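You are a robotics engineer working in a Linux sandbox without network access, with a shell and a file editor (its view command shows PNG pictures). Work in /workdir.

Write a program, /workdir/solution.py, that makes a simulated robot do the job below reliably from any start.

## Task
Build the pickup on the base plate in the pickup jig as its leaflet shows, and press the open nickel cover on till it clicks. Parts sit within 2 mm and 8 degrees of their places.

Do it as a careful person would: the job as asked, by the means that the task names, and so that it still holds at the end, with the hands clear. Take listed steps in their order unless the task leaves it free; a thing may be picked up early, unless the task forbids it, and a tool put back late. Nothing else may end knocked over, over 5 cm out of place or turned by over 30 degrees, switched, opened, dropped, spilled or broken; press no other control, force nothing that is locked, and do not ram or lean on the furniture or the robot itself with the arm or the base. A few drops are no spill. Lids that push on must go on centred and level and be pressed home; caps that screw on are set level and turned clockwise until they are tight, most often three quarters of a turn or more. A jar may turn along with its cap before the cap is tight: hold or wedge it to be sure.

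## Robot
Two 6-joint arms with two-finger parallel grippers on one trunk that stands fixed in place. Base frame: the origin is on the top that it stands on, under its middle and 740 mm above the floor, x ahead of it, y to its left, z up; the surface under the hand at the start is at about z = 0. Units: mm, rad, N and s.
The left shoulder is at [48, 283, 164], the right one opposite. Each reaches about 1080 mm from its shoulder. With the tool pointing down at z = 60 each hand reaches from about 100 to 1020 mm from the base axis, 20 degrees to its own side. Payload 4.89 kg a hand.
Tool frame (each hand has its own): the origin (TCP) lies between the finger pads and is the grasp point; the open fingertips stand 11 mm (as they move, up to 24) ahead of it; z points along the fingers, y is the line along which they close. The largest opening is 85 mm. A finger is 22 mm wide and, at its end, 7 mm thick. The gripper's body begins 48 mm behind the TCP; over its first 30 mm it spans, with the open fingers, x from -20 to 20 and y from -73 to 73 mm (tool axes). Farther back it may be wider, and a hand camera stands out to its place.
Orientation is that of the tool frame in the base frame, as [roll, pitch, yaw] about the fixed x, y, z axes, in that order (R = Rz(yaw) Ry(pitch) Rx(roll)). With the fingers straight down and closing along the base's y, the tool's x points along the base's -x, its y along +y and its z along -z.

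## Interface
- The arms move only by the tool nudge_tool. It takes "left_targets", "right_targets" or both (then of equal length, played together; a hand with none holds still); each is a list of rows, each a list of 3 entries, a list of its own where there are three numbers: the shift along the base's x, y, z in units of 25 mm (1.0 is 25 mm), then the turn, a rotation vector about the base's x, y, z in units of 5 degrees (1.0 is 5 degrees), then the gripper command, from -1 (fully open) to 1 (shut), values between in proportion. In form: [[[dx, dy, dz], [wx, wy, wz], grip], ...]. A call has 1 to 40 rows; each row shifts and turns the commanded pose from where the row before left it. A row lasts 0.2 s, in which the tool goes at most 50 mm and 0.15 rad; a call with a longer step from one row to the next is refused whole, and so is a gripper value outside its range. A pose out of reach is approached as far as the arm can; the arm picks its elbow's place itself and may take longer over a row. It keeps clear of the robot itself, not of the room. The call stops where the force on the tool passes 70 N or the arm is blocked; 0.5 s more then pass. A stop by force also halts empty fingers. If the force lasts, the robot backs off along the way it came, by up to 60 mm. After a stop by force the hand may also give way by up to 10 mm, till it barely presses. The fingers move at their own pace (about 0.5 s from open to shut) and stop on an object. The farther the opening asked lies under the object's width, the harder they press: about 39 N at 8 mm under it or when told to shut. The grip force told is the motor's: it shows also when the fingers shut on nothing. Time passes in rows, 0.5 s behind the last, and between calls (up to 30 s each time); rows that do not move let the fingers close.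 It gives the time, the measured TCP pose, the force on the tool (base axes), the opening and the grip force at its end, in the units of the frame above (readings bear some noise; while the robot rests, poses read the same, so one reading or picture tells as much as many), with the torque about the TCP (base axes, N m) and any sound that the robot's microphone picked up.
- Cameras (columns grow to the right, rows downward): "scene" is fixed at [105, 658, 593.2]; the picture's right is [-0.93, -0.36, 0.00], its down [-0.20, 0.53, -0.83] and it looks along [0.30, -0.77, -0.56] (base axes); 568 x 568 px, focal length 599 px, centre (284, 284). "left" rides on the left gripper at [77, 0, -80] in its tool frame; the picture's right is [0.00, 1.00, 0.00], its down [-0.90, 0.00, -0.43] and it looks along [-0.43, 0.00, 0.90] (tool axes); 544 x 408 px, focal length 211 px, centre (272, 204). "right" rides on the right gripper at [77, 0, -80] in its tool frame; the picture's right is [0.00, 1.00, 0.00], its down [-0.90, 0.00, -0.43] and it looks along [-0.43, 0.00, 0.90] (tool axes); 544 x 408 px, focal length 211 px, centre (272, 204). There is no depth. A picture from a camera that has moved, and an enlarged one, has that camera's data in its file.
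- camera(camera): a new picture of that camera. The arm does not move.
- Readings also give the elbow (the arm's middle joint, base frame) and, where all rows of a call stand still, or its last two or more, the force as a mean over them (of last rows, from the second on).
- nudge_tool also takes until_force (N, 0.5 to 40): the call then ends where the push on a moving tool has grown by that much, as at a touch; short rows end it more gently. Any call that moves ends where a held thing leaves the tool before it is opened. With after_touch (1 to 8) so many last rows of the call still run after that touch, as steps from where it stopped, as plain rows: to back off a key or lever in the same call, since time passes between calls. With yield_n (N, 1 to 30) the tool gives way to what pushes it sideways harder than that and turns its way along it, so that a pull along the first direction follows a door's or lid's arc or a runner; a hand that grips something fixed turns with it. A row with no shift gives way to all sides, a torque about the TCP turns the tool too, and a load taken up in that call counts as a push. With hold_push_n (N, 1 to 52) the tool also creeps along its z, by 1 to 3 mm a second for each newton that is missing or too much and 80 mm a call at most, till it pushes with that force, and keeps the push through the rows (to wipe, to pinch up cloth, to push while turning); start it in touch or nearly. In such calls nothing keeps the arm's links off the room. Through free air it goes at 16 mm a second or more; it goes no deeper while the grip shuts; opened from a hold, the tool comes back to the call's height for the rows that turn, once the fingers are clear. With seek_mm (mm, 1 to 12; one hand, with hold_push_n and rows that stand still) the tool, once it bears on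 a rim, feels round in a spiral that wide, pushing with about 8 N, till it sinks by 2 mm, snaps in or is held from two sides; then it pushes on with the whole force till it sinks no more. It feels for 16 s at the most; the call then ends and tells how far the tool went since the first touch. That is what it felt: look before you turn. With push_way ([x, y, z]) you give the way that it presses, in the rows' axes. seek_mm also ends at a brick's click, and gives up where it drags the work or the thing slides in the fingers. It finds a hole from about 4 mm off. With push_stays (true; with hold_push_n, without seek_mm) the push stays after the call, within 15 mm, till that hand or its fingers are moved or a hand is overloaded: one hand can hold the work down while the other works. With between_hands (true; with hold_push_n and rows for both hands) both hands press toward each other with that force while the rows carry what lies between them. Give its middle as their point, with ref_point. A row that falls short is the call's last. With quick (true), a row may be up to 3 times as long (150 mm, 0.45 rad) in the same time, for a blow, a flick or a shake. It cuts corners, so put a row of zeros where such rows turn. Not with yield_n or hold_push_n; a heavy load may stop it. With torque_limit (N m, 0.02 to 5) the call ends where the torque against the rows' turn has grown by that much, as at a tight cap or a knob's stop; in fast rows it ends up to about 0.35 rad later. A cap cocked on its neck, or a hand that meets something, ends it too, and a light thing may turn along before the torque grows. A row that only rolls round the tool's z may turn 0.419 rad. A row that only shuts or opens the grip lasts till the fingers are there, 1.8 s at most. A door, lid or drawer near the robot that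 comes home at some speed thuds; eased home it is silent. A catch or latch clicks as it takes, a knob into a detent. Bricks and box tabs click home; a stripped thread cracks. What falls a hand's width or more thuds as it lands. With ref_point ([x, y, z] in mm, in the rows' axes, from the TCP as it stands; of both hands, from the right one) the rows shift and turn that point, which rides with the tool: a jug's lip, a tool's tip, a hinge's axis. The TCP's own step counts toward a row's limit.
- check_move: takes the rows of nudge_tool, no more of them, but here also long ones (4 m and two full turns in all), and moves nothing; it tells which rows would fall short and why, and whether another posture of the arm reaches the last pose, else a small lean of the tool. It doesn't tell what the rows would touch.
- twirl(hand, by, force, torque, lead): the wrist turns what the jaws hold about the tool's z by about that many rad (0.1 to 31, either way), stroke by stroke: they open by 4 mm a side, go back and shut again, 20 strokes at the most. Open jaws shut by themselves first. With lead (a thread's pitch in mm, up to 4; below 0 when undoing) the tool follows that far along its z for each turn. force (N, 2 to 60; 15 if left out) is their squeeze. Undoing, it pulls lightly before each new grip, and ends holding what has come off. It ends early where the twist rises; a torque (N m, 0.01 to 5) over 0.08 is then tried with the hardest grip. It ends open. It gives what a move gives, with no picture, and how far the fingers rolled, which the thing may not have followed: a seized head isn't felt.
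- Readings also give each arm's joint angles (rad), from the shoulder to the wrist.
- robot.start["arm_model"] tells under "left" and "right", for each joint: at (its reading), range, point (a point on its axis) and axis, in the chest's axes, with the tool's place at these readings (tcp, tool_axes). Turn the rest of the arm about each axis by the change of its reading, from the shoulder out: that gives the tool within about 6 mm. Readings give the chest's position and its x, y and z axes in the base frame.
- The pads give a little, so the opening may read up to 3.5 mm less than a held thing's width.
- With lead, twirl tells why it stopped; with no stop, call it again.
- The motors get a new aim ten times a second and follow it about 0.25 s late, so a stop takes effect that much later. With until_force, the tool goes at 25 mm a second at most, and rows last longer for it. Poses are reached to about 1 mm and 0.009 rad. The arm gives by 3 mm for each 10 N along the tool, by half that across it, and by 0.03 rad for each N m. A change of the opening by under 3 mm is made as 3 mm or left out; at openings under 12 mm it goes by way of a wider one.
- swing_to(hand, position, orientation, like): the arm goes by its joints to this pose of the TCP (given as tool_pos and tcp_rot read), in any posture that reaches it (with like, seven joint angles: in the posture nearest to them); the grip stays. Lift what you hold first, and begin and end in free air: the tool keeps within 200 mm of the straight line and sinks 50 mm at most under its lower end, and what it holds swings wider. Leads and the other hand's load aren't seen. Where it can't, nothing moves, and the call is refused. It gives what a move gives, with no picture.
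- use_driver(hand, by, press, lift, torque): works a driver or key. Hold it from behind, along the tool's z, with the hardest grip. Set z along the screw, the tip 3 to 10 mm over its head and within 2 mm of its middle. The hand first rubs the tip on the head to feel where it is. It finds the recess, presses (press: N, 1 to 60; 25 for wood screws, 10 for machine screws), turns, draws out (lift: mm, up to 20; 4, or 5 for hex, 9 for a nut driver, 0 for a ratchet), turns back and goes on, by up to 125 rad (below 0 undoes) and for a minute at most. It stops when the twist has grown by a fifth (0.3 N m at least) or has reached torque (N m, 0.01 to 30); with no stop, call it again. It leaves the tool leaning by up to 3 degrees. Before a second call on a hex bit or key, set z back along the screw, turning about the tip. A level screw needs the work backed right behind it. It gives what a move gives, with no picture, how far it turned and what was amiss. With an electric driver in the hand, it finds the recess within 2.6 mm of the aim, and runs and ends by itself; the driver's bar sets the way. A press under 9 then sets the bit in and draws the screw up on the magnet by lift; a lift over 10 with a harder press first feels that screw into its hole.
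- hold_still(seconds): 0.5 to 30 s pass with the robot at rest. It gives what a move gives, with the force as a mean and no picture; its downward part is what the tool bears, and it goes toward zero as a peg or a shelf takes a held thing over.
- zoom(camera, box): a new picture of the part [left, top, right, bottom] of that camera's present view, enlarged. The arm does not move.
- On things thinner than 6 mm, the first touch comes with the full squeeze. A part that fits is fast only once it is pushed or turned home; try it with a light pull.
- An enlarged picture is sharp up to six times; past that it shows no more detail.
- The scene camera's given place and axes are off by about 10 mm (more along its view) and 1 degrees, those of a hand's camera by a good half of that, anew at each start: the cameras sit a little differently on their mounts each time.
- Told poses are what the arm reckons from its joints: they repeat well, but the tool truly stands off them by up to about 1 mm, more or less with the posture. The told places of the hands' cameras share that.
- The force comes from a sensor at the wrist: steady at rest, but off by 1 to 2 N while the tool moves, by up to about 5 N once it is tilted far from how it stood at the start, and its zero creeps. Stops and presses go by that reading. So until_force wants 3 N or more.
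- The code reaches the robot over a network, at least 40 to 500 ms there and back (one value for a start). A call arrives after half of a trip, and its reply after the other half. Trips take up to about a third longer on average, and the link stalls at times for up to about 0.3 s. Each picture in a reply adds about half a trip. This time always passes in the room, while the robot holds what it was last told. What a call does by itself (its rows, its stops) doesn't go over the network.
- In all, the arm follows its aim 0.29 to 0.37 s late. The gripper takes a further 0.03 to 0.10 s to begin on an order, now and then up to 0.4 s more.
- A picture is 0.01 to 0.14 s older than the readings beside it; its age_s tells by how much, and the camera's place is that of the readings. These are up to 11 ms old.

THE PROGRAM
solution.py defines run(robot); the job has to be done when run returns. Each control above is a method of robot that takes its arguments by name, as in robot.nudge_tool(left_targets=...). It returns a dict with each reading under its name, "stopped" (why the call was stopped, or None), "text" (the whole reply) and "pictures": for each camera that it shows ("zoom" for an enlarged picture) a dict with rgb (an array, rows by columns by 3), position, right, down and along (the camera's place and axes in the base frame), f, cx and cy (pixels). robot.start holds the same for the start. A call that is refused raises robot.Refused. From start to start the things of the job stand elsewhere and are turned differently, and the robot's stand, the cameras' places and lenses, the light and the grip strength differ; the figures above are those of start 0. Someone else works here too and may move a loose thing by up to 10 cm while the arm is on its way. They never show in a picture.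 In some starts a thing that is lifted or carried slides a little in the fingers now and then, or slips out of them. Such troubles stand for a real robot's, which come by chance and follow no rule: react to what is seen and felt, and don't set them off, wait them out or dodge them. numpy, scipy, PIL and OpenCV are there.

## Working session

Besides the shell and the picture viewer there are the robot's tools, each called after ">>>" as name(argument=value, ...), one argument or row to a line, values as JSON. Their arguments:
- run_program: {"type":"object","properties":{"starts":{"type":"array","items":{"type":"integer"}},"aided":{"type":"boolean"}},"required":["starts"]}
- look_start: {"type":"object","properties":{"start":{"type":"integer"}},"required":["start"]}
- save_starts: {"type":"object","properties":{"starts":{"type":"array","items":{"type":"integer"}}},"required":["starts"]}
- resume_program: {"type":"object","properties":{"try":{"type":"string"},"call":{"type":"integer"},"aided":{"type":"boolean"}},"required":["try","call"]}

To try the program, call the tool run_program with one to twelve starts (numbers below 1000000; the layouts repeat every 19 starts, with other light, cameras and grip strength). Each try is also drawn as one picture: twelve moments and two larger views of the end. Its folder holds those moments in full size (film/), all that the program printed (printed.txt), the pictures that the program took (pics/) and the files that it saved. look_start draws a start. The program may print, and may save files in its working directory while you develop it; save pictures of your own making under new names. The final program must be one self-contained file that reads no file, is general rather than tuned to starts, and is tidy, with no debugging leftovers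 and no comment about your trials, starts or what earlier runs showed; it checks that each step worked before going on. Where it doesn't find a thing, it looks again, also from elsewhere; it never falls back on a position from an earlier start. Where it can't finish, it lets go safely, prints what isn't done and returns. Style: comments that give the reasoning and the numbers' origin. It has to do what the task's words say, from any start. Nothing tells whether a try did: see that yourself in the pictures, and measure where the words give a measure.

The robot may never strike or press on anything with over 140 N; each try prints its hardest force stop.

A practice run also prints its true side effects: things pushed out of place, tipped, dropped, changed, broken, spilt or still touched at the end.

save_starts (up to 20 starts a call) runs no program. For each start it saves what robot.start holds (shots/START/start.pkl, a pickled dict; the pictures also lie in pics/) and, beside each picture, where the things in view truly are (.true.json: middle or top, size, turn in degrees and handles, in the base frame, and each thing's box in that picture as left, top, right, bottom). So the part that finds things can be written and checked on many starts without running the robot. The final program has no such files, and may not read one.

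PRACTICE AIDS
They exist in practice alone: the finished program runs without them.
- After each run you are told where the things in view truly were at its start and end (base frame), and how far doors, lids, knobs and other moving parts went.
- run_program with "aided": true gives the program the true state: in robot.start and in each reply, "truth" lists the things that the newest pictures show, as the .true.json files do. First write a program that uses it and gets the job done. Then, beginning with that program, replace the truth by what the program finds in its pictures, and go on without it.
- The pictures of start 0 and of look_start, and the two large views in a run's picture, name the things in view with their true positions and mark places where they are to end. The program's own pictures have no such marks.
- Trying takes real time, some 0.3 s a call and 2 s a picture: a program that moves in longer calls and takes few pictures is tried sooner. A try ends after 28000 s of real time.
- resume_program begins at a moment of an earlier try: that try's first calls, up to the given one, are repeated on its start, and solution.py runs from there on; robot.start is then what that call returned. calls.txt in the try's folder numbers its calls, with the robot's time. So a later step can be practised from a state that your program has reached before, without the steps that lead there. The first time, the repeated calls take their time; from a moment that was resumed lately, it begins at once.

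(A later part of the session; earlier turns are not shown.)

```bash
cd /workdir && cat dev/vis.py
```

```text
def line(a, b, count, trim=0.5):
    a, b = np.array(a, float), np.array(b, float)
    way = (b - a) / np.linalg.norm(b - a)
    return np.c_[np.linspace(a + trim * way, b - trim * way, count), np.tile(way, (count, 1))]


def arc(centre, radius, count, start=0.0, end=2 * np.pi):
    a = start + (np.arange(count) + 0.5) / count * (end - start)
    flat = np.zeros(count)
    return np.c_[np.c_[np.cos(a), np.sin(a), flat] * radius + centre, -np.sin(a), np.cos(a), flat]


def outline(a, b, radius, counts, z=0.0):
    across, along, corner = counts
    edges = []
    for k, (i, j) in enumerate(((1, 1), (-1, 1), (-1, -1), (1, -1))):
        edges.append(arc([i * (a - radius), j * (b - radius), z], radius, corner, k * np.pi / 2, (k + 1) * np.pi / 2))
    for s in (1, -1):
        edges.append(line([s * a, -s * b, z], [s * a, s * b, z], along, radius + 0.6))
        edges.append(line([s * a, s * b, z], [-s * a, s * b, z], across, radius + 0.6))
    return np.vstack(edges)


def flanks(centre, radius, low, high, eye, count):
    way = np.array([eye[1] - centre[1], centre[0] - eye[0]])
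    way *= radius / max(np.linalg.norm(way), 1e-9)
    return np.vstack([line([*(centre + way), low], [*(centre + way), high], count),
                      line([*(centre - way), high], [*(centre - way), low], count)])


def plate_edges(eye):
    pins = [flanks(np.array([a * 9.0, b * 30.5]), 1.17, 1.2, 9.3, eye, 10) for a in (-1, 1) for b in (-1, 1)]
    return np.vstack([outline(20.58, 36.38, 0.4, (20, 36, 0))] + pins)


def coil_edges(pole, lift):
    poles = [arc([0, y, lift], pole, 14) for y in POLES]
    pin_holes = [arc([0, y, 0], 1.56, 8) for y in (-30.5, 30.5)]
    return np.vstack([outline(8.86, 34.0, 8.2, (1, 20, 6))] + poles + pin_holes)


def slug_edges(eye):
    near, side = np.copysign(1.0, eye[2]), np.arctan2(eye[1], eye[0])
    edges = [flanks(np.zeros(2), 2.44, -6.2, 6.2, eye, 12)]
    if abs(eye[2]) > 0.6 * np.linalg.norm(eye):
        edges += [arc([0, 0, 7 * near], 1.6, 14), arc([0, 0, 6.2 * near], 2.44, 14),
                  arc([0, 0, -6.2 * near], 2.44, 8, side - 1.2, side + 1.2)]
    else:
        edges += [arc([0, 0, 7 * near], 1.6, 6, side + 1.9, side + 4.4), arc([0, 0, -7 * near], 1.6, 6, side - 1.2, side + 1.2)]
        edges += [arc([0, 0, z], 2.44, 6, side - 1.0, side + 1.0) for z in (-6.2, 6.2)]
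    return np.vstack(edges)


def standing_slug_edges(eye):
    return slug_edges(eye + 7 * UP) - [0, 0, 7, 0, 0, 0]


def tipped_coil_edges(eye):
    rim = np.array([edge for edge in outline(8.86, 34.0, 8.2, (1, 10, 3)) if edge[0] > 1])
    flanges = [placed(rim, [u, 0, -8.86], turn([0, -np.pi / 2, 0])) for u in (-5.5, -4.1, 4.1, 5.5)]
    return np.vstack(flanges + [line([-4, v, -8.86], [4, v, -8.86], 12) for v in (-33.3, 33.3)])


def finger_edges(eye):
    edges = [line([11, s * y, 8], [11, s * y, 35], 14) for s in (-1, 1) for y in (11.6, 16.6)]
    return np.vstack(edges + [line([11, s * 11.6, z], [11, s * 16.6, z], 8) for s in (-1, 1) for z in (4.0, 37.5)])


POLES = np.arange(-25.0, 26.0, 10.0)
LYING = turn([np.pi / 2, 0, 0])
EDGES = {
    "jig": lambda eye: np.r_[outline(40.0, 63.5, 1.0, (14, 22, 0), -14.0), outline(20.58, 36.38, 0.4, (8, 14, 0))],
    "plate": plate_edges,
    "plate's free half": lambda eye: np.array([edge for edge in plate_edges(eye) if edge[0] < -2]),
    "plate's near rim": lambda eye: np.array([edge for edge in plate_edges(eye) if edge[0] < -2 and edge[2] == 0]),
    "magnet": lambda eye: outline(6.25, 31.0, 0.2, (10, 20, 0)),
    "spacer": lambda eye: outline(4.04, 27.0, 0.2, (10, 20, 0)),
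    "black coil": lambda eye: coil_edges(2.83, 0.4),
    "cream coil": lambda eye: coil_edges(2.68, 0.0),
    "cover": lambda eye: np.r_[outline(20.67, 36.5, 4.1, (14, 24, 3)), outline(15.67, 32.35, 2.0, (14, 24, 2))],
    "slug": standing_slug_edges,
    "held slug": lambda eye: np.array([edge for edge in standing_slug_edges(eye) if not -9 < edge[2] < 0]),
    "tumbled slug": lambda eye: placed(slug_edges(eye @ LYING), 0, LYING),
    "tipped magnet": lambda eye: outline(2.0, 31.0, 0.2, (8, 20, 0)),
    "tipped spacer": lambda eye: outline(2.0, 27.0, 0.2, (8, 20, 0)),
    "tipped coil": tipped_coil_edges,
    "tipped cover": lambda eye: outline(8.55, 35.7, 0.2, (12, 24, 0)),
    "overturned coil": lambda eye: coil_edges(2.83, 0.4),
    "overturned cover": lambda eye: np.r_[outline(20.67, 36.5, 4.1, (14, 24, 3)), outline(15.67, 32.35, 2.0, (14, 24, 2), -16.5)],
    "fingers": finger_edges,
    "slug top": lambda eye: np.r_[arc([0, 0, 0], 1.6, 14), arc([0, 0, -0.8], 2.44, 14)],
}


def placed(edges, pos, axes):
    return np.c_[edges[:, :3] @ axes.T + pos, edges[:, 3:] @ axes.T]


def nearest_edges(view, pixels, normals, reach):
    steps = np.arange(-reach - 2, reach + 2.01, 0.5)
    along = np.c_[-normals[:, 1], normals[:, 0]]
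    profile = 0
    for side in (-1.5, 0, 1.5):
        at = (pixels[:, None] + steps[:, None] * normals[:, None] + side * along[:, None]).astype(np.float32)
        profile = profile + cv2.remap(view.image, at[..., 0], at[..., 1], cv2.INTER_LINEAR,
                                      borderMode=cv2.BORDER_REPLICATE) / 3
    slope, steps = np.linalg.norm(profile[:, 2:] - profile[:, :-2], axis=2), steps[1:-1]
    middle = slope[:, 1:-1]
    peaks = (middle >= slope[:, :-2]) & (middle > slope[:, 2:])
    merit = peaks * np.sqrt(middle) * np.exp(-0.5 * (steps[1:-1] / reach) ** 2)
    best, rows = merit.argmax(1) + 1, np.arange(len(pixels))
    a, b, c = (slope[rows, best + k] for k in (-1, 0, 1))
    offsets = steps[best] + 0.25 * (a - c) / np.minimum(a - 2 * b + c, -1e-6)
    return offsets, np.clip((b - 0.12) / 0.3, 0, 1) * (merit.max(1) > 0)


def adjust(model, spread, views, reaches):
    spread = np.array(spread, float)
    free = np.flatnonzero(spread)
    x = np.zeros(len(spread))
    for reach in reaches:
        slopes, offsets, weights = [], [], []
        for view in views:
            edges = model(x, view)
            pixels = view.project(edges[:, :3])
            along = view.project(edges[:, :3] + 0.05 * edges[:, 3:]) - pixels
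            normals = np.c_[along[:, 1], -along[:, 0]] / (np.linalg.norm(along, axis=1, keepdims=True) + 1e-12)
            shown = view.shows(edges[:, :3])
            offset, weight = nearest_edges(view, pixels, normals, reach)
            nudged = [view.project(model(x + 1e-3 * spread * (np.arange(len(x)) == i), view)[:, :3]) for i in free]
            slopes.append((1e3 * ((np.array(nudged) - pixels) * normals).sum(2)).T[shown])
            offsets.append(offset[shown])
            weights.append(weight[shown])
        slopes, offsets, weights = np.vstack(slopes), np.concatenate(offsets), np.concatenate(weights)
        step = np.zeros(len(free))
        for _ in range(8):
            w = weights / (1 + ((offsets - slopes @ step) / max(0.5, reach / 4)) ** 2) ** 2
            step = np.linalg.solve((slopes.T * w) @ slopes + np.eye(len(free)),
                                   (slopes.T * w) @ offsets - x[free] / spread[free])
        x[free] += step * spread[free]
    agree = (np.abs(offsets - slopes @ step) < 1.0) * weights
    return x, agree.sum() / max(len(agree), 20)


def flatten(view, centre, half, cell):
    ticks = [np.arange(-n, n + 1) * cell for n in np.ceil(np.broadcast_to(half, 2) / cell).astype(int)]
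    grid = np.stack(np.meshgrid(*ticks, [0.0], indexing="ij"), -1)[:, :, 0] + centre
    pixels = view.project(grid).astype(np.float32)
    coarser = cell * view.f / max((centre - view.eye) @ view.axes[:, 2], 50.0)
    image = cv2.GaussianBlur(view.image, (0, 0), 0.4 * coarser) if coarser > 1.4 else view.image
    flat = cv2.remap(image, pixels[..., 0], pixels[..., 1], cv2.INTER_LINEAR, borderMode=cv2.BORDER_REPLICATE)
    return grid, flat, view.shows(grid)


def directions(flat, faint=0.15):
    gx, gy = cv2.Sobel(flat, -1, 0, 1, scale=1 / 8), cv2.Sobel(flat, -1, 1, 0, scale=1 / 8)
    field = np.dstack([(gx * gx - gy * gy).sum(2), (2 * gx * gy).sum(2)])
    return field / (np.linalg.norm(field, axis=2, keepdims=True) + np.float32(faint ** 2))


def match(views, kind, centre, half, turns, cell, count=1):
    centre = np.asarray(centre, float)
    rim = int(np.ceil((20 if "slug" in kind else 90 if kind == "jig" else 48) / cell))
    scores = 0
    for view in views:
        grid, flat, shown = flatten(view, centre, np.add(half, rim * cell), cell)
        field = directions(flat) * shown[..., None]
        maps = []
        for axes in turns:
            edges = placed(EDGES[kind](axes.T @ (view.eye - centre)), centre, axes)
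            a, b = (view.eye + (p - view.eye) * (centre[2] - view.eye[2]) / (p[:, 2:] - view.eye[2]) - centre
                    for p in (edges[:, :3], edges[:, :3] + 0.05 * edges[:, 3:]))
            along = (b - a)[:, :2] @ [1, 1j]
            doubled = -(along / (np.abs(along) + 1e-12)) ** 2 / len(along)
            stamp = np.zeros((2 * rim + 1, 2 * rim + 1, 2), np.float32)
            cells = np.clip(np.round(a[:, :2] / cell).astype(int) + rim, 0, 2 * rim)
            np.add.at(stamp, tuple(cells.T), np.c_[doubled.real, doubled.imag])
            maps.append(cv2.matchTemplate(field, stamp, cv2.TM_CCORR))
        scores = scores + np.array(maps) / len(views)
    best, which = scores.max(0), scores.argmax(0)
    found = []
    for _ in range(count):
        i, j = np.unravel_index(best.argmax(), best.shape)
        found.append(Pose(grid[i + rim, j + rim], turns[which[i, j]], best[i, j]))
        cv2.circle(best, (int(j), int(i)), int(10 / cell), -1.0, -1)
    return found


class Pose:
    def __init__(self, pos, axes, score=0.0):
        self.pos, self.axes, self.score = np.array(pos, float), axes, float(score)

    def at(self, *offset):
        return self.pos + self.axes @ offset


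def fit(views, kind, pose, spread, reaches=(5, 3, 2, 2)):
    shapes = {view: EDGES[kind](pose.axes.T @ (view.eye - pose.pos)) for view in views}

    def moved(x):
        return pose.pos + x[:3], pose.axes @ turn(x[3:])
    x, quality = adjust(lambda x, view: placed(shapes[view], *moved(x)), spread, views, reaches)
    return Pose(*moved(x), quality)


def colours(view, points):
    pixels = view.project(np.asarray(points, float)).astype(np.float32)[None]
    return cv2.remap(view.image, pixels[..., 0], pixels[..., 1], cv2.INTER_LINEAR,
                     borderMode=cv2.BORDER_REPLICATE)[0] ** 2 - 8
```

```bash
cd /workdir && sed -n 1,420p dev/job.py
```

```text
Size = namedtuple("Size", "half_width half_length height depth")
SIZES = {"magnet": Size(6.25, 31.0, 4.0, 4.4), "spacer": Size(4.0, 27.0, 4.0, 4.4),
         "black coil": Size(8.87, 34.0, 11.0, 8.8), "cream coil": Size(8.87, 34.0, 11.0, 8.8),
         "cover": Size(20.67, 36.5, 17.1, 12.0), "slug": Size(2.44, 2.44, 14.0, 5.0),
         "tumbled slug": Size(2.44, 7.0, 2.44, 5.4),
         "tipped magnet": Size(2.0, 31.0, 12.5, 8.0), "tipped spacer": Size(2.0, 27.0, 8.0, 7.0),
         "tipped coil": Size(5.5, 34.0, 17.7, 14.0), "tipped cover": Size(8.55, 36.5, 41.3, 18.0),
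         "overturned coil": Size(8.87, 34.0, 11.0, 8.8), "overturned cover": Size(20.67, 36.5, 17.1, 12.0)}
MISHAPS = {"magnet": ("tipped magnet",), "spacer": ("tipped spacer",), "black coil": ("tipped coil", "overturned coil"),
           "cream coil": ("tipped coil",), "cover": ("overturned cover", "tipped cover"), "slug": ("tumbled slug",)}

Step = namedtuple("Step", "kind place entry covers")
MAGNET = Step("magnet", (0, 0, 4), 3, ())
SPACERS = tuple(Step("spacer", (u, 0, 4), 11, ()) for u in (-12.6, 12.6))
BLACK_COIL = Step("black coil", (9, 0, 15), 7, (MAGNET,) + SPACERS)
CREAM_COIL = Step("cream coil", (-9, 0, 15), 7, SPACERS[:1])
SLUGS = tuple(Step("slug", (0, v, 3), 11, ()) for v in POLES)
COVER = Step("cover", (0, 0, 17.6), 18, SLUGS)
STEPS = (MAGNET, *SPACERS, BLACK_COIL, CREAM_COIL, *SLUGS, COVER)

PLATE_TOP = 26.0
RACK_TOP = 14.0
TRAVEL = 95.0
CALIBRATION_POSES = ((0, 0, 0, 0, 130), (0, 0, 0, 70, 55), (0, 0, 0, 0, 55), (0, -25, 0, 0, 60), (0, 0, 22, 20, 60),
                     (0, 0, -22, 20, 60), (-90, 0, 0, 20, 55), (90, 0, 0, 20, 55), (180, 0, 0, 20, 55))
AIMS = ((0, 0, 0), (0, 0, 0), (0.7, 0, 0), (-0.7, 0, 0), (0, 0.7, 0), (0, -0.7, 0))


def turns_near(axes, span, step):
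    return [about_z(a) @ axes for a in np.arange(-span, span + 0.01, step)]


def turns_of(kind):
    if kind == "tumbled slug":
        return [axes for tilt in (-0.8, 0, 0.8) for axes in turns_near(turn([tilt, 0, 0]), 82.5, 15)]
    return [np.eye(3)] if kind == "slug" else turns_near(np.eye(3), 88, 4)


def best(poses):
    return max(poses, key=lambda pose: pose.score)


def flat_distance(a, b):
    return np.hypot(a[0] - b[0], a[1] - b[1])


def blueness(rgb):
    return (rgb[..., 2] + 5) / (rgb[..., 0] + 5)


class Grip:
    def __init__(self, kind, twist, pitch, offset, usual=False, depth=None):
        self.kind, self.twist, self.pitch, self.offset, self.usual = kind, twist, pitch, offset, usual
        self.depth = depth or SIZES[kind].depth
        self.width = 2 * SIZES[kind][0 if twist % 180 else 1]
        self.opening = min(85, self.width + 9)

    def pose(self, part):
        top = part.pos
        if self.kind == "tumbled slug":
            top = top + UP * (np.abs(part.axes[2, 1:]) @ [7, 2.44])
        yaw = yaw_of(part.axes) + self.twist
        edge = 11 if self.pitch > 0 else -11
        corner = top + tool_axes(yaw)[:, 0] * (edge - self.offset) - UP * self.depth
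        axes = tool_axes(yaw, self.pitch)
        return corner - axes @ [edge, 0, fingertip(self.width - 1)], axes

    def clutter(self, part, edges):
        u, v = np.meshgrid(np.arange(-13.0, 13.1), np.arange(-1.0, 12.1) + self.opening / 2)
        feet = np.vstack([np.c_[u.ravel() - self.offset, s * v.ravel()] for s in (-1, 1)])
        feet = feet @ tool_axes(yaw_of(part.axes) + self.twist)[:2, :2].T
        return edges[tuple(np.round(feet / 0.8 + 80).astype(int).T)].mean()


class Job:
    def __init__(self, robot):
        self.hands = [Hand(robot, side) for side in ("left", "right")]
        self.hand = self.plate = self.coil = self.held = self.last_seen = self.yard = None
        self.to_do, self.clicked = list(STEPS), False
        self.tiles, self.guesses, self.surveys, self.insertions = [], {}, 0, Counter()

    # Setting up

    def set_up(self):
        self.plate = self.find_jig()
        self.hand, idle = sorted(self.hands, key=lambda hand: abs(flat_distance(self.plate.pos, hand.base) - 580)
                                 + 40 * (hand.side == "right"))
        side = np.sign(idle.base[1])
        if not idle.move([-190, side * 850, 400], tool_axes(side * 90)):
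            raise Stuck("the idle arm did not get out of the way")
        if not any(self.calibrate() and self.tie_to_fingers() for _ in range(3)):
            raise Stuck("the hand camera could not be calibrated")
        self.bench = self.plate.pos[2] - PLATE_TOP

    def find_jig(self):
        for x, y in ((330, 200), (400, 480), (450, 120)):
            for hand in self.hands:
                hand.move(hand.keep_off(np.array([x, np.sign(hand.base[1]) * y, 400]), 330), DOWN)
            seen = [(guess, hand) for hand in self.hands for guess in match(
                [hand.picture()], "jig", [400, hand.pos[1], PLATE_TOP], [260, 480], turns_of("jig"), 2.0, 2)]
            for guess, hand in sorted(seen, key=lambda item: -item[0].score):
                view = hand.look(guess.pos, 345)
                jig = match([view], "jig", guess.pos, 30, turns_near(guess.axes, 6, 2), 1.0)[0]
                for half_turn in (0, 180):
                    jig.axes = jig.axes @ about_z(half_turn)
                    lead = colours(view, [jig.at(u, v, -5) for u in range(22, 36) for v in range(-66, -36, 2)])
                    if jig.score > 0.55 and np.mean(lead[:, 0] > 2 * lead[:, 1]) > 0.1:
                        return jig
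        raise Stuck("the pickup jig was not found")

    def calibrate(self):
        hand = self.hand
        hand.open_to(85)
        hand.overlook(self.plate.pos, [*self.plate.pos[:2], 340])
        start = match([hand.look(self.plate.pos, 345)], "jig", self.plate.pos, 45, turns_near(self.plate.axes, 4, 1), 1.0)[0]
        corners = outline(20.58, 36.38, 0.4, (2, 2, 0))
        spread = np.array([5, 5, 5, 0.015, 0.015, 0.015, 20, 20, 5, 0.05])
        views, sightings, x = [], [], np.zeros(10)

        def plate(x):
            return start.pos + x[6:9], turn(UP * x[9]) @ start.axes

        def misses(x):
            for view in views:
                view.set_mount(x[:6])
            shape = placed(corners, *plate(x))[:, :3]
            return np.concatenate([(v.project(shape) - s).ravel() / 3 for v, s in zip(views, sightings)] + [x / spread])

        for yaw, pitch, roll, ahead, back in CALIBRATION_POSES:
            pos, axes = plate(x)
            tool = tool_axes(yaw, pitch, roll)
            if abs(wrap(yaw - hand.heading(pos))) > 160 or not self.go(pos + about_z(yaw) @ [ahead, 0, 0] - back * tool[:, 2], tool):
                continue
            view = hand.look(pos, 130)
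            found = best(match([view], "plate", pos + UP * dz, 24, turns_near(axes, 2, 1), 0.4)[0] for dz in range(-9, 10, 3))
            if found.score > 0.45:
                views.append(view)
                sightings.append(view.project(placed(corners, found.pos, found.axes)[:, :3]))
                x = least_squares(misses, x, loss="soft_l1", x_scale=spread).x
                hand.mount = x[:6]
        if len(views) < 6:
            return False

        def model(dx, view):
            view.set_mount((x + dx)[:6])
            pos, axes = plate(x + dx)
            return placed(plate_edges(axes.T @ (view.eye - pos)), pos, axes)

        dx, quality = adjust(model, spread, views, (5, 3, 2, 2))
        hand.mount, self.plate = (x + dx)[:6], Pose(*plate(x + dx), quality)
        return quality > 0.55

    def tie_to_fingers(self):
        hand = self.hand
        self.travel(self.plate.pos + [20, 0, 0], DOWN)
        hand.open_to(20)
        axes = hand.axes @ np.diag([1.0, -1.0, -1.0])
        tips = Pose(hand.pos + hand.axes[:, 2] * fingertip(hand.width), axes)
        view = hand.look(tips.at(11, 0, 18), 80)
        seen = best(fit([view], "fingers", Pose(tips.at(x, y, 0), axes), [1, 1, 0, 0, 0, 0], (8, 5, 3))
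                    for x in np.arange(-3.6, 4, 1.2) for y in np.arange(-3.6, 4, 1.2))
        if seen.score < 0.6:
            return False
        hand.mount[:3] -= (seen.pos - tips.pos) @ hand.axes @ CAMERA_AXES
        self.plate.pos -= seen.pos - tips.pos
        return True

    # Moving about

    def go(self, pos, axes):
        return self.hand.reaches((pos, axes)) and self.hand.move(pos, axes)

    def rise(self):
        if self.hand.pos[2] < TRAVEL - 10:
            self.hand.move([*self.hand.aim[:2], TRAVEL], step=15)

    def travel(self, pos, axes):
        self.rise()
        return self.go(np.r_[pos[:2], TRAVEL], axes)

    def lower(self, pos, force=4.0, step=4.0):
        self.hand.move(pos, step=step, until_force=force)
        return self.hand.pos[2] - pos[2]

    # Finding parts

    def overlook(self, point, eye, span):
        self.rise()
        self.hand.overlook(point, np.minimum(eye, [self.plate.pos[0] + 130, np.inf, np.inf]))
        return self.hand.look(point, span)

    def tile(self, point, share):
        point = np.r_[point[:2], self.bench]
        return point, self.overlook(point, np.r_[(self.plate.pos + share * (point - self.plate.pos))[:2], 360], 345)

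    def survey(self):
        shift = np.array([[0, 0, 0], [-30, 50, 0], [-50, -50, 0]])[self.surveys % 3]
        self.tiles = [self.tile(self.plate.pos + [x, way * y, 0] + shift, 0.6)
                      for x, way in ((130, 1), (-20, -1), (-170, 1)) for y in (-240, 0, 240)]
        self.wood = np.median([view.rgb[::8, ::8] for _, view in self.tiles], axis=(0, 1, 2))
        self.guesses, self.surveys = {}, self.surveys + 1

    def on_paper(self, view, part, kind):
        ring = arc(part.pos, SIZES[kind].half_length + 12, 36)[:, :3]
        return np.mean(blueness(colours(view, ring)) > 1.3 * blueness(self.wood)) > 0.5

    def candidates(self, kind, tiles):
        small = "slug" in kind
        found = []
        for point, view in tiles:
            centre = point + UP * SIZES[kind].height
            if small:
                searches = [(centre + [x, y, 0], 25, 0.5, 2) for x in range(-100, 101, 50) for y in range(-150, 151, 50)]
            else:
                searches = [(centre + UP * floor, [110, 150], 1.0, 3) for floor in (0, RACK_TOP, 30)]
            for spot, half, cell, count in searches:
                found += [(part, view.eye) for part in match([view], kind, spot, half, turns_of(kind), cell, count)
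                          if part.score > 0.6 and not self.on_paper(view, part, kind)]
        distinct = []
        for part, eye in sorted(found, key=lambda item: -item[0].score):
            if all(flat_distance(part.pos, other.pos) > (6 if small else 14) for other, _ in distinct):
                distinct.append((part, eye))
        return distinct[:(24 if small else 6) if len(tiles) > 1 else 4]

    def confirm(self, kind, guess, eye):
        small = "slug" in kind
        aside = np.cross(UP, np.r_[guess.pos[:2] - self.hand.base, 0])
        aside *= np.copysign(100, aside @ (self.plate.pos - guess.pos)) / np.linalg.norm(aside)
        views = [self.overlook(guess.pos, np.r_[guess.pos[:2], 260] + shift, 110 if small else 170) for shift in (0, aside)]
        if small:
            turns = [axes for axes in turns_of(kind) if abs(wrap(yaw_of(axes) - yaw_of(guess.axes), 180)) < 20]
        else:
            turns = turns_near(guess.axes, 4, 2)
        heights = self.bench + SIZES[kind].height + np.arange(0, 43, 2 if small else 3.5)
        found = best(match(views, kind, eye + (guess.pos - eye) * (z - eye[2]) / (guess.pos[2] - eye[2]), 5, turns,
                           0.35 if small else 0.6)[0] for z in heights)
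        turning = {"slug": [0, 0, 0], "tumbled slug": [0.3, 0, 0.2]}.get(kind, [0.1, 0.1, 0.05])
        part = fit(views, kind, found, [1, 1, 2] + turning, (8, 5, 3, 2))
        if found.score < 0.5 or part.score < 0.6 or not self.looks_like(kind, part, views[0]):
            return None
        if any(flat_distance(part.pos, self.seat(step).pos) < 3 for step in STEPS
               if step.kind == kind and step not in self.to_do):
            return None
        level = np.eye(3) if kind == "slug" else about_z(yaw_of(part.axes))
        for floor in (0, RACK_TOP):
            top = self.bench + floor + SIZES[kind].height
            if abs(part.pos[2] - top) < 2 and part.axes[2, 2] > 0.99:
                part = fit(views, kind, Pose([*part.pos[:2], top], level), [1, 1, 0, 0, 0, turning[2]], (3, 2))
        return kind, part, views[0]

    def looks_like(self, kind, part, view):
        middle, beside = (np.median(colours(view, [part.at(u, v, 0) for v in POLES]), axis=0) for u in (0, 5.5))
        if kind == "tipped coil":
            return middle[0] > 1.45 * middle[1]
        if "coil" in kind:
            return (middle.sum() < 0.75 * beside.sum()) == (kind == "cream coil")
        if "spacer" in kind:
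            return middle.sum() > 0.9 * self.wood.sum()
        return "magnet" not in kind or blueness(middle) > 1.25 * blueness(self.wood)

    def find(self, kind):
        kinds = (kind,) + MISHAPS[kind]
        if self.last_seen is not None:
            tiles = [self.tile(self.last_seen, 0.9)]
            for shape in kinds:
                for guess in self.candidates(shape, tiles):
                    found = self.confirm(shape, *guess)
                    if found:
                        return found
        for search in range(4):
            if search or not self.tiles:
                self.survey()
            for shape in kinds:
                if shape not in self.guesses:
                    self.guesses[shape] = self.candidates(shape, self.tiles)
                while self.guesses[shape]:
                    found = self.confirm(shape, *self.guesses[shape].pop(0))
                    if found:
                        return found
        raise Stuck("no %s was found" % kind)

    def measure(self, kind, part, half, least, view=None):
        small = "slug" in kind
        view = view or self.hand.look(part.pos, 45 if small else 105)
        turning = kind != "slug" and kind != "slug top"
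        turns = turns_near(part.axes, 4, 1) if turning else [part.axes]
        found = match([view], kind, part.pos, half, turns, 0.15 if small else 0.3)[0]
        if found.score < least:
            return None
        return fit([view], kind, found, [1, 1, 0, 0, 0, 0.03 * turning], (4, 3, 2))

    def free_spot(self, length):
        centre = np.r_[self.plate.pos[:2], self.bench]
        busy = True
        for point, view in self.tiles:
            grid, flat, shown = flatten(view, centre, (220, 320), 2.0)
            here = shown & (np.abs(grid - point)[..., :2] < [90, 140]).all(-1)
            busy = np.where(here, np.linalg.norm(directions(flat, 0.33), axis=2) > 0.5, busy)
        busy = ndimage.binary_opening(busy, np.ones((2, 2)))
        busy[[0, -1]] = busy[:, [0, -1]] = True
        room = 2.0 * ndimage.distance_transform_edt(~busy)
        spots = []
        for spot in grid[::5, ::5].reshape(-1, 3):
            if not 340 < flat_distance(spot, self.hand.base) < 780:
                continue
            for swing in range(-60, 61, 15) if length else [0]:
                yaw = self.hand.heading(spot) + swing
                line_of = spot + np.outer(np.linspace(0, length, 9), about_z(yaw)[:, 0])
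                cells = np.clip(np.round((line_of - grid[0, 0])[:, :2] / 2).astype(int), 0, np.array(room.shape) - 1)
                if line_of[:, 0].max() < centre[0] + 120:
                    merit = min(room[tuple(cells.T)].min(), 60) - flat_distance(spot, centre) / 100 - abs(swing) / 30
                    spots.append((merit, spot, yaw))
        return [(spot, yaw) for _, spot, yaw in sorted(spots, key=lambda item: -item[0])]

    # Taking parts

    def grips(self, kind, part, view, offset):
        _, flat, _ = flatten(view, part.pos - UP * 0.3 * SIZES[kind].height, 64, 0.8)
        edges = np.linalg.norm(directions(flat, 0.3), axis=2)
        level = part.axes[2, 2] > 0.99
        twists = {"slug": range(-180, 180, 15), "tumbled slug": (-90, 90)}.get(kind, (0, 180, -90, 90))
        ranked = []
        for twist in twists:
            usual = level and ("slug" in kind or (twist % 180 == 90) == (kind == "magnet"))
            grips = [Grip(kind, twist, 0, offset * usual, usual)]
            grips += [Grip(kind, twist, pitch, 7 * np.sign(pitch)) for pitch in (-12, -24, -36, 12, 22)]
            if kind == "spacer" and twist % 180 == 0:
                grips.append(Grip(kind, twist, 0, 1.25 * offset))
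            for grip in grips:
                pos, axes = grip.pose(part)
                wrist = flat_distance(pos - 240 * axes[:, 2], self.hand.base)
                if abs(wrap(yaw_of(axes) - self.hand.heading(pos))) > 155 or not 255 < wrist < 930:
                    continue
                overhang = max(0, (pos + 100 * axes[:, 0] - self.plate.pos)[0] - 200)
                slant = abs(part.axes[2, 0 if twist % 180 else 1])
                ranked.append((grip.clutter(part, edges) + 0.4 * (not grip.usual) + abs(grip.pitch) / 150
                               + abs(yaw_of(axes)) / 3000 + overhang / 50 + 2 * slant, grip))
        return [grip for _, grip in sorted(ranked, key=lambda item: item[0])]

    def can_reach(self, pos, axes):
        return self.hand.reaches((np.r_[pos[:2], TRAVEL], axes), (pos, axes))

    def take(self, kind, part, view, offset):
        tried = []
        for grip in self.grips(kind, part, view, offset):
            if any(abs(wrap(grip.twist - other.twist)) < 40 and grip.offset == other.offset for other in tried):
                continue
            if self.can_reach(*grip.pose(part)):
                if self.grasp(grip, part):
                    return grip
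                tried.append(grip)
                if len(tried) == 5:
                    break
        raise Lost("the fingers found no room round the %s" % kind)

    def grasp(self, grip, part):
        hand, kind, depth = self.hand, grip.kind, grip.depth
        self.travel(*grip.pose(part))
        hand.open_to(grip.opening)
        part = self.measure(kind, part, 3.5, 0.55)
        if part:
            if self.lower(grip.pose(part)[0] + UP * (depth + 9)) > 1.5:
                return False
            part = self.measure(kind, part, 4.0, 0.5)
        if not part:
            raise Lost("the %s is no longer there" % kind)
        pos, axes = grip.pose(part)
        hand.move(pos + UP * (depth + 6), axes)
        if self.lower(pos, step=1.2) > max(1.3, depth - 5):
            return False
        hand.open_to(grip.width - (4.5 if depth < 6 else 10))
        if hand.squeeze < 5 or abs(hand.width - grip.width) > 2.5:
            raise Lost("the fingers did not close on the %s" % kind)
        turned = about_z(yaw_of(hand.axes) - grip.twist)
        self.held, hand.loaded = Pose((part.pos - hand.pos) @ hand.axes * [1, 0, 1], hand.axes.T @ turned), True
        hand.move(hand.aim + UP * 8, step=3)
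        return True

    def release(self, margin=8.0):
        hand = self.hand
        self.held, hand.loaded = None, False
        hand.open_to(hand.width + margin)
        hand.move(hand.aim + UP * 20, step=5)

    def set_down(self, spot, axes, margin=8.0):
        hand = self.hand
        lowest = max(-(axes @ [edge, 0, fingertip(hand.width)])[2] for edge in (-11, 11))
        pos = spot + UP * lowest
        self.travel(pos, axes)
        if self.lower(pos + UP * 20) < 1.5:
            self.lower(pos - UP * 2, 3.0, 0.8)
        self.release(margin)

    def park(self, pitch):
        for spot, yaw in self.free_spot(0)[:20]:
            axes = tool_axes(yaw, pitch)
            if self.can_reach(spot + UP * 20, axes):
                return self.set_down(spot, axes)
        raise Stuck("there is no free spot on the bench")

    def turn_over(self, kind, part, view):
        across = 90 * (kind == "tumbled slug")
        if self.yard:
            spot, yaw = self.yard
            twist = yaw - yaw_of(part.axes)
            if flat_distance(part.pos, spot) < 30 and abs(wrap(twist - across, 180)) < 20:
                grip = Grip(kind, 90 * round(twist / 90), -65, -9.3 if across else -14.0,
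                            depth=max(SIZES[kind].height, 4.9) + 0.5)
                if self.grasp(grip, part):
                    return self.set_down(spot, tool_axes(yaw, 21))
        self.survey()
        reached = ((spot, yaw) for spot, yaw in self.free_spot(170)[:40] if self.can_reach(spot + UP * 18, tool_axes(yaw, -65)))
        self.yard = next(reached, None)
        if not self.yard:
            raise Stuck("there is no room on the bench to set a %s upright" % kind)
        spot, yaw = self.yard
        grip = self.take(kind, part, view, 0.0)
        self.set_down(spot, tool_axes(yaw + wrap(across + grip.twist, 180), grip.pitch), 4.0 if across else 8.0)
```

```bash
cd /workdir && sed -n 420,560p dev/job.py; cat dev/log.py dev/res.py dev/off.py dev/pv.py dev/tr.py dev/lg.sh dev/mk.sh; tail -30 solution.py
```

```text
        self.set_down(spot, tool_axes(yaw + wrap(across + grip.twist, 180), grip.pitch), 4.0 if across else 8.0)

    # Building

    def seat(self, step):
        base = self.coil if step.kind == "slug" else self.plate
        return Pose(base.at(*step.place), base.axes)

    def sight(self):
        view = self.hand.look(self.plate.at(0, 0, 8), 105)
        to_come = self.to_do[0 if self.held else 1:]
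        shape = "plate" if BLACK_COIL in to_come else "plate's free half" if CREAM_COIL in to_come else "plate's near rim"
        self.plate = self.measure(shape, self.plate, 2.5, 0.5, view) or self.plate
        if self.coil:
            self.coil = self.measure("cream coil", self.coil, 2.5, 0.5, view) or self.coil
        return view

    def inspect(self):
        axes = tool_axes(wrap(yaw_of(self.plate.axes), 180))
        self.travel(self.plate.pos - 30 * axes[:, 0], axes)
        return self.sight()

    def seated(self, step, view, slack=0.0):
        if step == COVER:
            return self.clicked
        target = self.seat(step)
        part = self.measure("slug top" if step.kind == "slug" else step.kind, target, 2.5, 0.6, view)
        return bool(part and flat_distance(part.pos, target.pos) < (2.0 if "coil" in step.kind else 1.3) + slack
                    and abs(wrap(yaw_of(part.axes) - yaw_of(target.axes))) < 3)

    def check_hold(self, kind):
        hand, small = self.hand, kind == "slug"
        part = Pose(hand.pos + hand.axes @ self.held.pos, hand.axes @ self.held.axes)
        view = hand.look(part.at(0, 0, -5 * small), 40 if small else 105)
        shape = "held slug" if small else kind
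        found = match([view], shape, part.pos, 2.5, [part.axes], 0.15 if small else 0.3)[0]
        seen = fit([view], shape, found, [1, 1, 0.1, 0, 0, 0] if small else [1, 1, 0.2, 0.01, 0.01, 0.02], (4, 3, 2))
        inner = Pose((seen.pos - hand.pos) @ hand.axes * [1, kind != "spacer", 1], hand.axes.T @ seen.axes)
        if found.score < 0.5 or abs(inner.pos[0] - self.held.pos[0]) > 1.5:
            return False
        self.held = inner
        return True

    def tool_for(self, step):
        target = self.seat(step)
        twist = 0 if step.kind == "slug" else yaw_of(DOWN @ self.held.axes)
        ahead = self.hand.heading(target.pos) if step == MAGNET else 0
        axes = tool_axes(ahead + wrap(yaw_of(target.axes) - twist - ahead, 180))
        return target.pos - axes @ self.held.pos, axes

    def line_up(self, step):
        hand, height = self.hand, SIZES[step.kind].height
        tip = self.held.at(0, 0, -height)
        aim = self.seat(step).at(0, 0, -height) + AIMS[self.insertions[step] % len(AIMS)]
        self.insertions[step] += 1
        for _ in range(3):
            miss = (aim - hand.pos - hand.axes @ tip) * [1, 1, 0]
            if np.linalg.norm(miss) < 0.25:
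                break
            if np.linalg.norm(miss) > 0.7:
                hand.move(hand.aim + 0.7 * miss)
            else:
                hand.move(hand.aim, turn(np.cross(miss, UP) / max(tip[2], 30)) @ hand.aim_axes)

    def put(self, step):
        hand = self.hand
        pos, axes = self.tool_for(step)
        self.travel(pos - 30 * axes[:, 0], axes)
        if not self.check_hold(step.kind):
            return False
        if step.covers:
            view = self.sight()
            disturbed = [other for other in step.covers if not self.seated(other, view, 0.5)]
            if disturbed:
                self.to_do[:0] = disturbed
                return False
        for _ in range(4):
            pos, axes = self.tool_for(step)
            hand.move(pos - 30 * axes[:, 0] + UP * (step.entry + 16), axes, step=15)
            if not self.check_hold(step.kind):
                return False
            self.sight()
            pos, axes = self.tool_for(step)
            hand.move(pos + UP * (step.entry + 8), axes, step=15)
            hand.move(pos + UP * (step.entry + 2), step=3)
            self.line_up(step)
            if self.press(step.kind, pos[2]):
                self.release(5.5 if step.kind == "spacer" else 8.0)
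                return True
            hand.move([*hand.aim[:2], pos[2] + step.entry + 16], step=5)
        return False

    def press(self, kind, z):
        hand = self.hand
        if kind == "slug":
            return self.lower([*hand.aim[:2], z + 7.4], 5, 0.6) < 1.4
        left = self.lower([*hand.aim[:2], z - 2.5], 6, 0.7) - 2.5
        if kind != "cover":
            return left < 2.8
        for force in (28, 38):
            if left < 6 and not hand.heard_click():
                self.lower(hand.aim - UP * 14, force, 0.7)
        self.clicked = left < 6 and hand.heard_click()
        return self.clicked

    def attempt(self, step):
        kind, part, view = self.find(step.kind)
        offset = {"slug": 6.0, "spacer": np.copysign(10.0, (self.plate.axes @ step.place)[0])}.get(kind, 0.0)
        try:
            if kind != step.kind:
                self.turn_over(kind, part, view)
            else:
                grip = self.take(kind, part, view, offset)
                if not (grip.usual and self.put(step)):
                    self.park(grip.pitch)
        except Lost:
            self.release()
        self.last_seen = self.hand.pos

    def build(self):
        self.set_up()
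        attempts = Counter()
        while self.to_do:
            step = self.to_do[0]
            attempts[step] += 1
            if attempts[step] > 12:
                raise Stuck("the %s could not be put in its place" % step.kind)
            self.attempt(step)
            view = self.inspect()
            while self.to_do and attempts[self.to_do[0]] and self.seated(self.to_do[0], view):
                self.last_seen = None
                if self.to_do.pop(0) == CREAM_COIL:
                    self.coil, self.tiles = self.seat(CREAM_COIL), []


def run(robot):
    job = Job(robot)
    try:
        job.build()
    except Stuck as reason:
        print("Not done:", reason)


# ---------------- dev logger (not part of the final program) ----------------
import pickle, functools, time, traceback
np.set_printoptions(precision=2, suppress=True, linewidth=220)
EV = []; ST = dict(n=0, depth=0, quiet=0, t=0, truth=None)
def _s(x):
    if isinstance(x, Pose):
        return 'P(%.2f %.2f %.2f y%.1f t%.1f s%.2f)' % (*x.pos, yaw_of(x.axes), np.degrees(np.arccos(min(1, abs(x.axes[2, 2])))), x.score)
    if isinstance(x, Step): return '%s%s' % (x.kind, x.place[:2])
    if isinstance(x, Grip): return 'G(%d,%d,%.0f)' % (x.twist, x.pitch, x.offset)
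    if isinstance(x, View): return 'V%d' % x.n
    if isinstance(x, np.ndarray) and x.shape == (3, 3): return 'R(y%.1f t%.1f)' % (yaw_of(x), np.degrees(np.arccos(min(1, abs(x[2, 2])))))
    if isinstance(x, (list, tuple, np.ndarray)): return '[' + ' '.join(_s(a) for a in list(x)[:8]) + ']'
    if isinstance(x, (float, np.floating)): return '%.2f' % x
    if hasattr(x, '__dict__'): return type(x).__name__
    return str(x)
LINES = []
def say(*a): LINES.append('%4d %s%s' % (ST['n'], ' ' * ST['depth'], ' '.join(map(str, a))))
class Spy:
    def __init__(s, r): s.r = r; s.start = r.start; s.Refused = r.Refused
    def __getattr__(s, k):
        def f(**kw):
            j = ST.get('job')
            if j and j.hand and hasattr(j, 'wood'):
                P = lambda p: p and (p.pos.tolist(), p.axes.tolist())
                EV.append(('state', ST['n'], dict(side=j.hand.side, mount=j.hand.mount.tolist(), plate=P(j.plate), coil=P(j.coil), held=P(j.held), todo=[STEPS.index(t) for t in j.to_do],
                           wood=j.wood.tolist(), grip=j.hand.grip, last=None if j.last_seen is None else j.last_seen.tolist(), lens=j.hand.lens['f'])))
            ST['n'] += 1; r = getattr(s.r, k)(**kw); ST['t'] = r.get('time', ST['t'])
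            if r.get('heard') or (r.get('stopped') and 'until_force' not in kw) or 'left the tool' in str(r.get('stopped')): say('!!', r.get('heard'), r.get('stopped'))
            if k == 'check_move' and 'fall short' in r['text']: say('!!', r['text'][:200])
            if r.get('truth'): EV.append(('truth', ST['n'], r['truth']))
            return r
        return f
_vi = View.__init__
def _init(s, picture, mount=np.zeros(6)):
    _vi(s, picture, mount); s.n = ST['n']; h = ST['job'].hand
    EV.append(('view', s.n, dict({k: v for k, v in picture.items() if k != 'rgb'}, mount=np.array(mount), tool=h and (h.pos, h.axes, h.width))))
View.__init__ = _init
def wrapm(cls, name, pre=False, quiet=False, state=False):
    f = getattr(cls, name)
    def g(s, *a, **k):
        if pre: say('>', name, _s(a), 't=%d' % ST['t'])
        ST['depth'] += 1; ST['quiet'] += quiet
        try: r = f(s, *a, **k)
        except Exception as e:
            if pre: say('X', name, repr(e))
            raise
        finally: ST['depth'] -= 1; ST['quiet'] -= quiet
        h = s if cls is Hand else s.hand
        if not ST['quiet'] and (not pre or r is not None):
            say(name, '' if pre else _s(a), '->', _s(r), *(['at', _s(h.pos), 'F', _s(h.force), 'w', h.width, 'q', h.squeeze, 'STOP' * bool(h.stopped)] if state else []))
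        return r
    setattr(cls, name, g)
for n, o in dict(attempt='p', take='p', put='p', calibrate='q', find_jig='q', survey='pq', candidates='q', confirm='q', lower='s', press='', check_hold='', seated='',
                 set_down='p', turn_over='p', free_spot='q', park='p', grasp='p', line_up='s', tie_to_fingers='q', let_go='p', grips='q', inspect='p', release='p').items():
    if hasattr(Job, n): wrapm(Job, n, 'p' in o, 'q' in o, 's' in o)
wrapm(Hand, 'open_to', state=True)
_match, _fit = match, fit
def match(views, kind, centre, *a, **k):
    r = _match(views, kind, centre, *a, **k)
    ST['best'] = max(ST.get('best', 0), r[0].score)
    if not ST['quiet']: ST['m'] = 'match %s d%s s%.2f' % (kind, _s(r[0].pos - centre), r[0].score); say(ST['m'])
    return r
def fit(views, kind, pose, *a, **k):
    r = _fit(views, kind, pose, *a, **k); EV.append(('fit', [v.n for v in views], kind, r.pos, r.axes, r.score))
    if not ST['quiet']:
        if LINES[-1].endswith(ST.get('m', '#')): LINES[-1] += ' fit ' + _s(r)
        else: say('fit', kind, _s(r))
    return r
_cf = Job.confirm
def _confirm(s, *a):
    ST['best'] = 0; k = len(EV); r = _cf(s, *a); f = [e for e in EV[k:] if e[0] == 'fit'][0]
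    LINES[-1] += ' m%.2f ' % ST['best'] + _s(Pose(*f[3:])); return r
Job.confirm = _confirm
_tf = Job.tie_to_fingers
def _tie(s):
    p = s.plate.pos.copy(); k = len(EV); r = _tf(s); F = sorted((e for e in EV[k:] if e[0] == 'fit'), key=lambda e: -e[5])
    EV[k:] = [e for e in EV[k:] if e[0] != 'fit'] + F[:1]; LINES[-1] += ' d%s s%.2f' % (_s(s.plate.pos - p), F[0][5]); return r
Job.tie_to_fingers = _tie
_ji = Job.__init__
def _jinit(s, robot): _ji(s, robot); ST['job'] = s
Job.__init__ = _jinit
_run = run
def run(robot):
    import builtins, io, contextlib
    out = io.StringIO()
    try:
        with contextlib.redirect_stdout(out): _run(Spy(robot))
    except Exception: out.write(traceback.format_exc())
    j = ST['job']; say('END t=%d' % ST['t'], out.getvalue(), 'mount', j.hand and j.hand.mount * [1, 1, 1, 1e3, 1e3, 1e3], _s(j.plate))
    open('log.txt', 'w').write('\n'.join(LINES) + '\n'); pickle.dump(EV, open('ev.pkl', 'wb'))
    print(out.getvalue()[-600:], 'calls', ST['n'], 't', ST['t'], 'retries', sum(' X ' in l for l in LINES))
# res.py run call experiment.py [todo_index] : builds solution.py that restores the job's state and runs exp(job)
import sys,pickle,subprocess
import numpy as np
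run,call,exp=sys.argv[1],int(sys.argv[2]),sys.argv[3]
ev=pickle.load(open('/workdir/runs/%s/ev.pkl'%run,'rb'))
S=[e for e in ev if e[0]=='state' and e[1]<=call]
if S: st=S[-1][2]
else:
    m=[e for e in ev if e[0]=='view' and e[1]<=call][-1][2]; p=[e for e in ev if e[0]=='fit' and e[2].startswith('plate')][-1]
    st=dict(side='left',mount=list(m['mount']),plate=(list(p[3]),p[4].tolist()),coil=None,held=None,todo=list(range(3,12)),wood=[140,110,80],grip=-1,last=None,lens=211.0)
if len(sys.argv)>4: st['todo']=list(range(int(sys.argv[4]),12))
head='''
STATE=%r
def _restore(s, robot):
    st=STATE; h=Hand.__new__(Hand); h.robot,h.side=robot,st['side']; h.base=np.array([60.,420 if h.side=='left' else -420])
    h.lens=dict(rgb=np.zeros((408,544,3)),f=st['lens']); h.mount=np.array(st['mount']); h.grip=st['grip']; h.loaded=False
    h.read(robot.hold_still(seconds=0.5)); h.aim,h.aim_axes=h.pos,h.axes
    P=lambda p: p and Pose(p[0],np.array(p[1]))
    s.hands=[h]; s.hand=h; s.plate,s.coil,s.held=P(st['plate']),P(st['coil']),P(st['held']); h.loaded=bool(s.held)
    s.last_seen=st['last'] and np.array(st['last']); s.to_do=[STEPS[i] for i in st['todo']]; s.clicked=False; s.yard=None
    s.tiles,s.guesses,s.surveys,s.insertions=[],{},0,Counter(); s.bench=s.plate.pos[2]-PLATE_TOP; s.wood=np.array(st['wood']); ST['job']=s
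Job.__init__=_restore; Job.set_up=lambda s: None; _build=Job.build
'''%(eval(repr(st).replace('np.float64','float').replace('np.float32','float')),)
src=''.join(open('/workdir/dev/'+f).read() for f in ('core.py','vis.py','job.py','log.py'))+head+open(exp).read()+'\nJob.build=exp\n'
open('/workdir/solution.py','w').write(src); compile(src,'s','exec')
# offline helpers
import pickle,glob,sys,time,json
exec(open('/workdir/dev/core.py').read()); exec(open('/workdir/dev/vis.py').read())
np.set_printoptions(precision=2,suppress=True,linewidth=200)
def sheet(ims,nc,out='/workdir/pics/a.png',sc=1):
    h=max(i.shape[0] for i in ims);w=max(i.shape[1] for i in ims); W=np.zeros((h*((len(ims)+nc-1)//nc),w*nc,3),np.uint8)
    for k,i in enumerate(ims): W[h*(k//nc):h*(k//nc)+i.shape[0],w*(k%nc):w*(k%nc)+i.shape[1]]=i
    cv2.imwrite(out,cv2.resize(W,None,fx=sc,fy=sc,interpolation=cv2.INTER_AREA)[...,::-1])
def draw(v,E,sc=1,text='',im=None,col=(0,255,255)):
    im=cv2.resize(v.rgb,None,fx=sc,fy=sc,interpolation=cv2.INTER_CUBIC).copy() if im is None else im
    if E is not None:
      for u in v.project(E[:,:3]): cv2.circle(im,tuple(np.round(np.clip(((u+.5)*sc-.5),-999,9999)*8).astype(int)),7,col,-1,cv2.LINE_AA,3)
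    cv2.putText(im,text,(4,16),0,.55,(0,255,0),1,cv2.LINE_AA); return im
def load(pat='runs/01[45]*/log.pkl'):
    M=pickle.load(open('/workdir/dev/mounts.pkl','rb'))
    for d in sorted(glob.glob(pat)):
        D=pickle.load(open(d,'rb')); D['m']=M[d][:6]; D['zb']=M[d][8]; D['s']=int(d.split('start')[1].split('/')[0]); yield D
NAMES={'magnet':'bar magnet','spacer':'maple spacer','black coil':'black screw coil','cream coil':'cream slug coil','cover':'open nickel cover','slug':'pole slug'}
def truth(D,k):
    S=[]
    for t in D['truth']:
        if t['name']==NAMES[k] and all(np.linalg.norm(np.subtract(t['centre'],q['centre']))>5 for q in S): S.append(t)
    return S
def show(v,kind,p,sc=1,text='',im=None,col=(0,255,255)): return draw(v,placed(EDGES[kind](p.axes.T@(v.eye-p.pos)),p.pos,p.axes),sc,text,im,col)
class Run:
    def __init__(s,d):
        s.d='/workdir/runs/'+d; s.ev=pickle.load(open(s.d+'/ev.pkl','rb')); s.meta={e[1]:e[2] for e in s.ev if e[0]=='view'}
        s.log=open(s.d+'/log.txt').read().split('\n')
    def view(s,n):
        f=sorted((f for f in glob.glob(s.d+'/pics/*.png') if '/000_' not in f),key=lambda f:int(f.split('/')[-1].split('_')[0]))[sorted(s.meta).index(n)-len(s.meta)]; m=s.meta[n]
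        v=View(dict(m,rgb=cv2.imread(f)[...,::-1].copy()),m['mount']); v.tool=m['tool']; v.n=n; return v
    def pic(s,n,marks=True):
        v=s.view(n); im=draw(v,None,1,'%s:%d'%(s.d.split('/')[-1],n))
        for e in s.ev:
            if marks and e[0]=='fit' and n in e[1] and e[2] in EDGES: show(v,e[2],Pose(e[3],e[4]),1,'',im)
        return im
# pv.py ncols scale run:n,n,n ...   (prefix '-' on run for no marks)
import sys
exec(open('/workdir/dev/off.py').read())
ims=[]
for a in sys.argv[3:]:
    d,ns=a.split(':'); R=Run(d.lstrip('-')); ims+=[R.pic(int(n),d[0]!='-') for n in ns.split(',')]
sheet(ims,int(sys.argv[1]),sc=float(sys.argv[2]))
# tr.py run name : truth history
import sys,pickle
ev=pickle.load(open('/workdir/runs/%s/ev.pkl'%sys.argv[1],'rb')); seen=[]
for e in ev:
    if e[0]=='truth':
        for t in e[2]:
            if any(k in t['name'] for k in sys.argv[2:]):
                k=(t['name'],t['centre'],t['yaw'],t['tilt'])
                if not any(k[0]==q[0] and max(abs(a-b) for a,b in zip(k[1],q[1]))<1.5 and abs(k[3]-q[3])<3 for q in seen): seen.append(k); print(e[1],*k)
#!/bin/sh
# lg.sh run from to [grep -v pattern]
awk -v a=$2 -v b=$3 '$1>=a && $1<=b' /workdir/runs/$1/log.txt | sed 's/  */ /g; s/candidates \[\([a-z ]*\) \[.*\] -> /cand \1 /; s/ \[[-0-9. ]*\]\] *\[P/ P/g; s/ t0\.0//g; s/-> None at/@/; s/\(\.[0-9]\)[0-9]\([] ]\)/\1\2/g' | grep -v "> inspect\|> release\|inspect ->\|grasp -> True\|take -> True\|> take\|put -> True\|check_hold.*True${4:+\\|$4}" | cut -c1-${W:-190}
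#!/bin/sh
cd /workdir && cat dev/core.py dev/vis.py dev/job.py dev/log.py > solution.py && python -m pyflakes solution.py 2>/dev/null; python -c "import solution"
    print(out.getvalue()[-600:], 'calls', ST['n'], 't', ST['t'], 'retries', sum(' X ' in l for l in LINES))

STATE={'side': 'left', 'mount': [-9.155864083779116, 0.0475630185073701, 9.917076991078753, 0.00259074076785289, 0.024266279953357082, 0.0013161634524864424], 'plate': ([335.5683545489044, 498.3664850381051, 25.966978479717067], [[0.9999791577696376, -0.006456316777087022, 0.0], [0.0064563167770870225, 0.9999791577696376, 0.0], [0.0, 0.0, 0.9999999999999997]]), 'coil': None, 'held': None, 'todo': [3, 4, 5, 6, 7, 8, 9, 10, 11], 'wood': [140, 110, 80], 'grip': -1, 'last': None, 'lens': 211.0}
def _restore(s, robot):
    st=STATE; h=Hand.__new__(Hand); h.robot,h.side=robot,st['side']; h.base=np.array([60.,420 if h.side=='left' else -420])
    h.lens=dict(rgb=np.zeros((408,544,3)),f=st['lens']); h.mount=np.array(st['mount']); h.grip=st['grip']; h.loaded=False
    h.read(robot.hold_still(seconds=0.5)); h.aim,h.aim_axes=h.pos,h.axes
    P=lambda p: p and Pose(p[0],np.array(p[1]))
    s.hands=[h]; s.hand=h; s.plate,s.coil,s.held=P(st['plate']),P(st['coil']),P(st['held']); h.loaded=bool(s.held)
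    s.last_seen=st['last'] and np.array(st['last']); s.to_do=[STEPS[i] for i in st['todo']]; s.clicked=False; s.yard=None
    s.tiles,s.guesses,s.surveys,s.insertions=[],{},0,Counter(); s.bench=s.plate.pos[2]-PLATE_TOP; s.wood=np.array(st['wood']); ST['job']=s
Job.__init__=_restore; Job.set_up=lambda s: None; _build=Job.build
def exp(j):
    h = j.hand
    j.survey()
    j.last_seen = np.array([432., 369, 0])
    for kind, seq in (("black coil", ["tipped coil"] * 2 + ["black coil", "tipped coil", "overturned coil", "tipped coil"]), ("cream coil", ["cream coil"] * 2 + ["tipped coil", "cream coil", "tipped coil"]),
                      ("cover", ["cover"] * 2 + ["tipped cover", "overturned cover", "tipped cover"])):
        for k in range(len(seq)):
            try:
                lie, part, view = j.find(kind)
                say('FOUND', lie)
                j.turn_over(lie, part, view)
            except Lost: j.release()
            except Stuck as e: say(e); break
            j.last_seen = h.pos
        j.last_seen = None; j.yard = None
Job.survey = (lambda f: lambda s: f(s) if not s.tiles or s.yard is None else (_ for _ in ()).throw(Stuck('no survey')))(Job.survey)

Job.build=exp
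```

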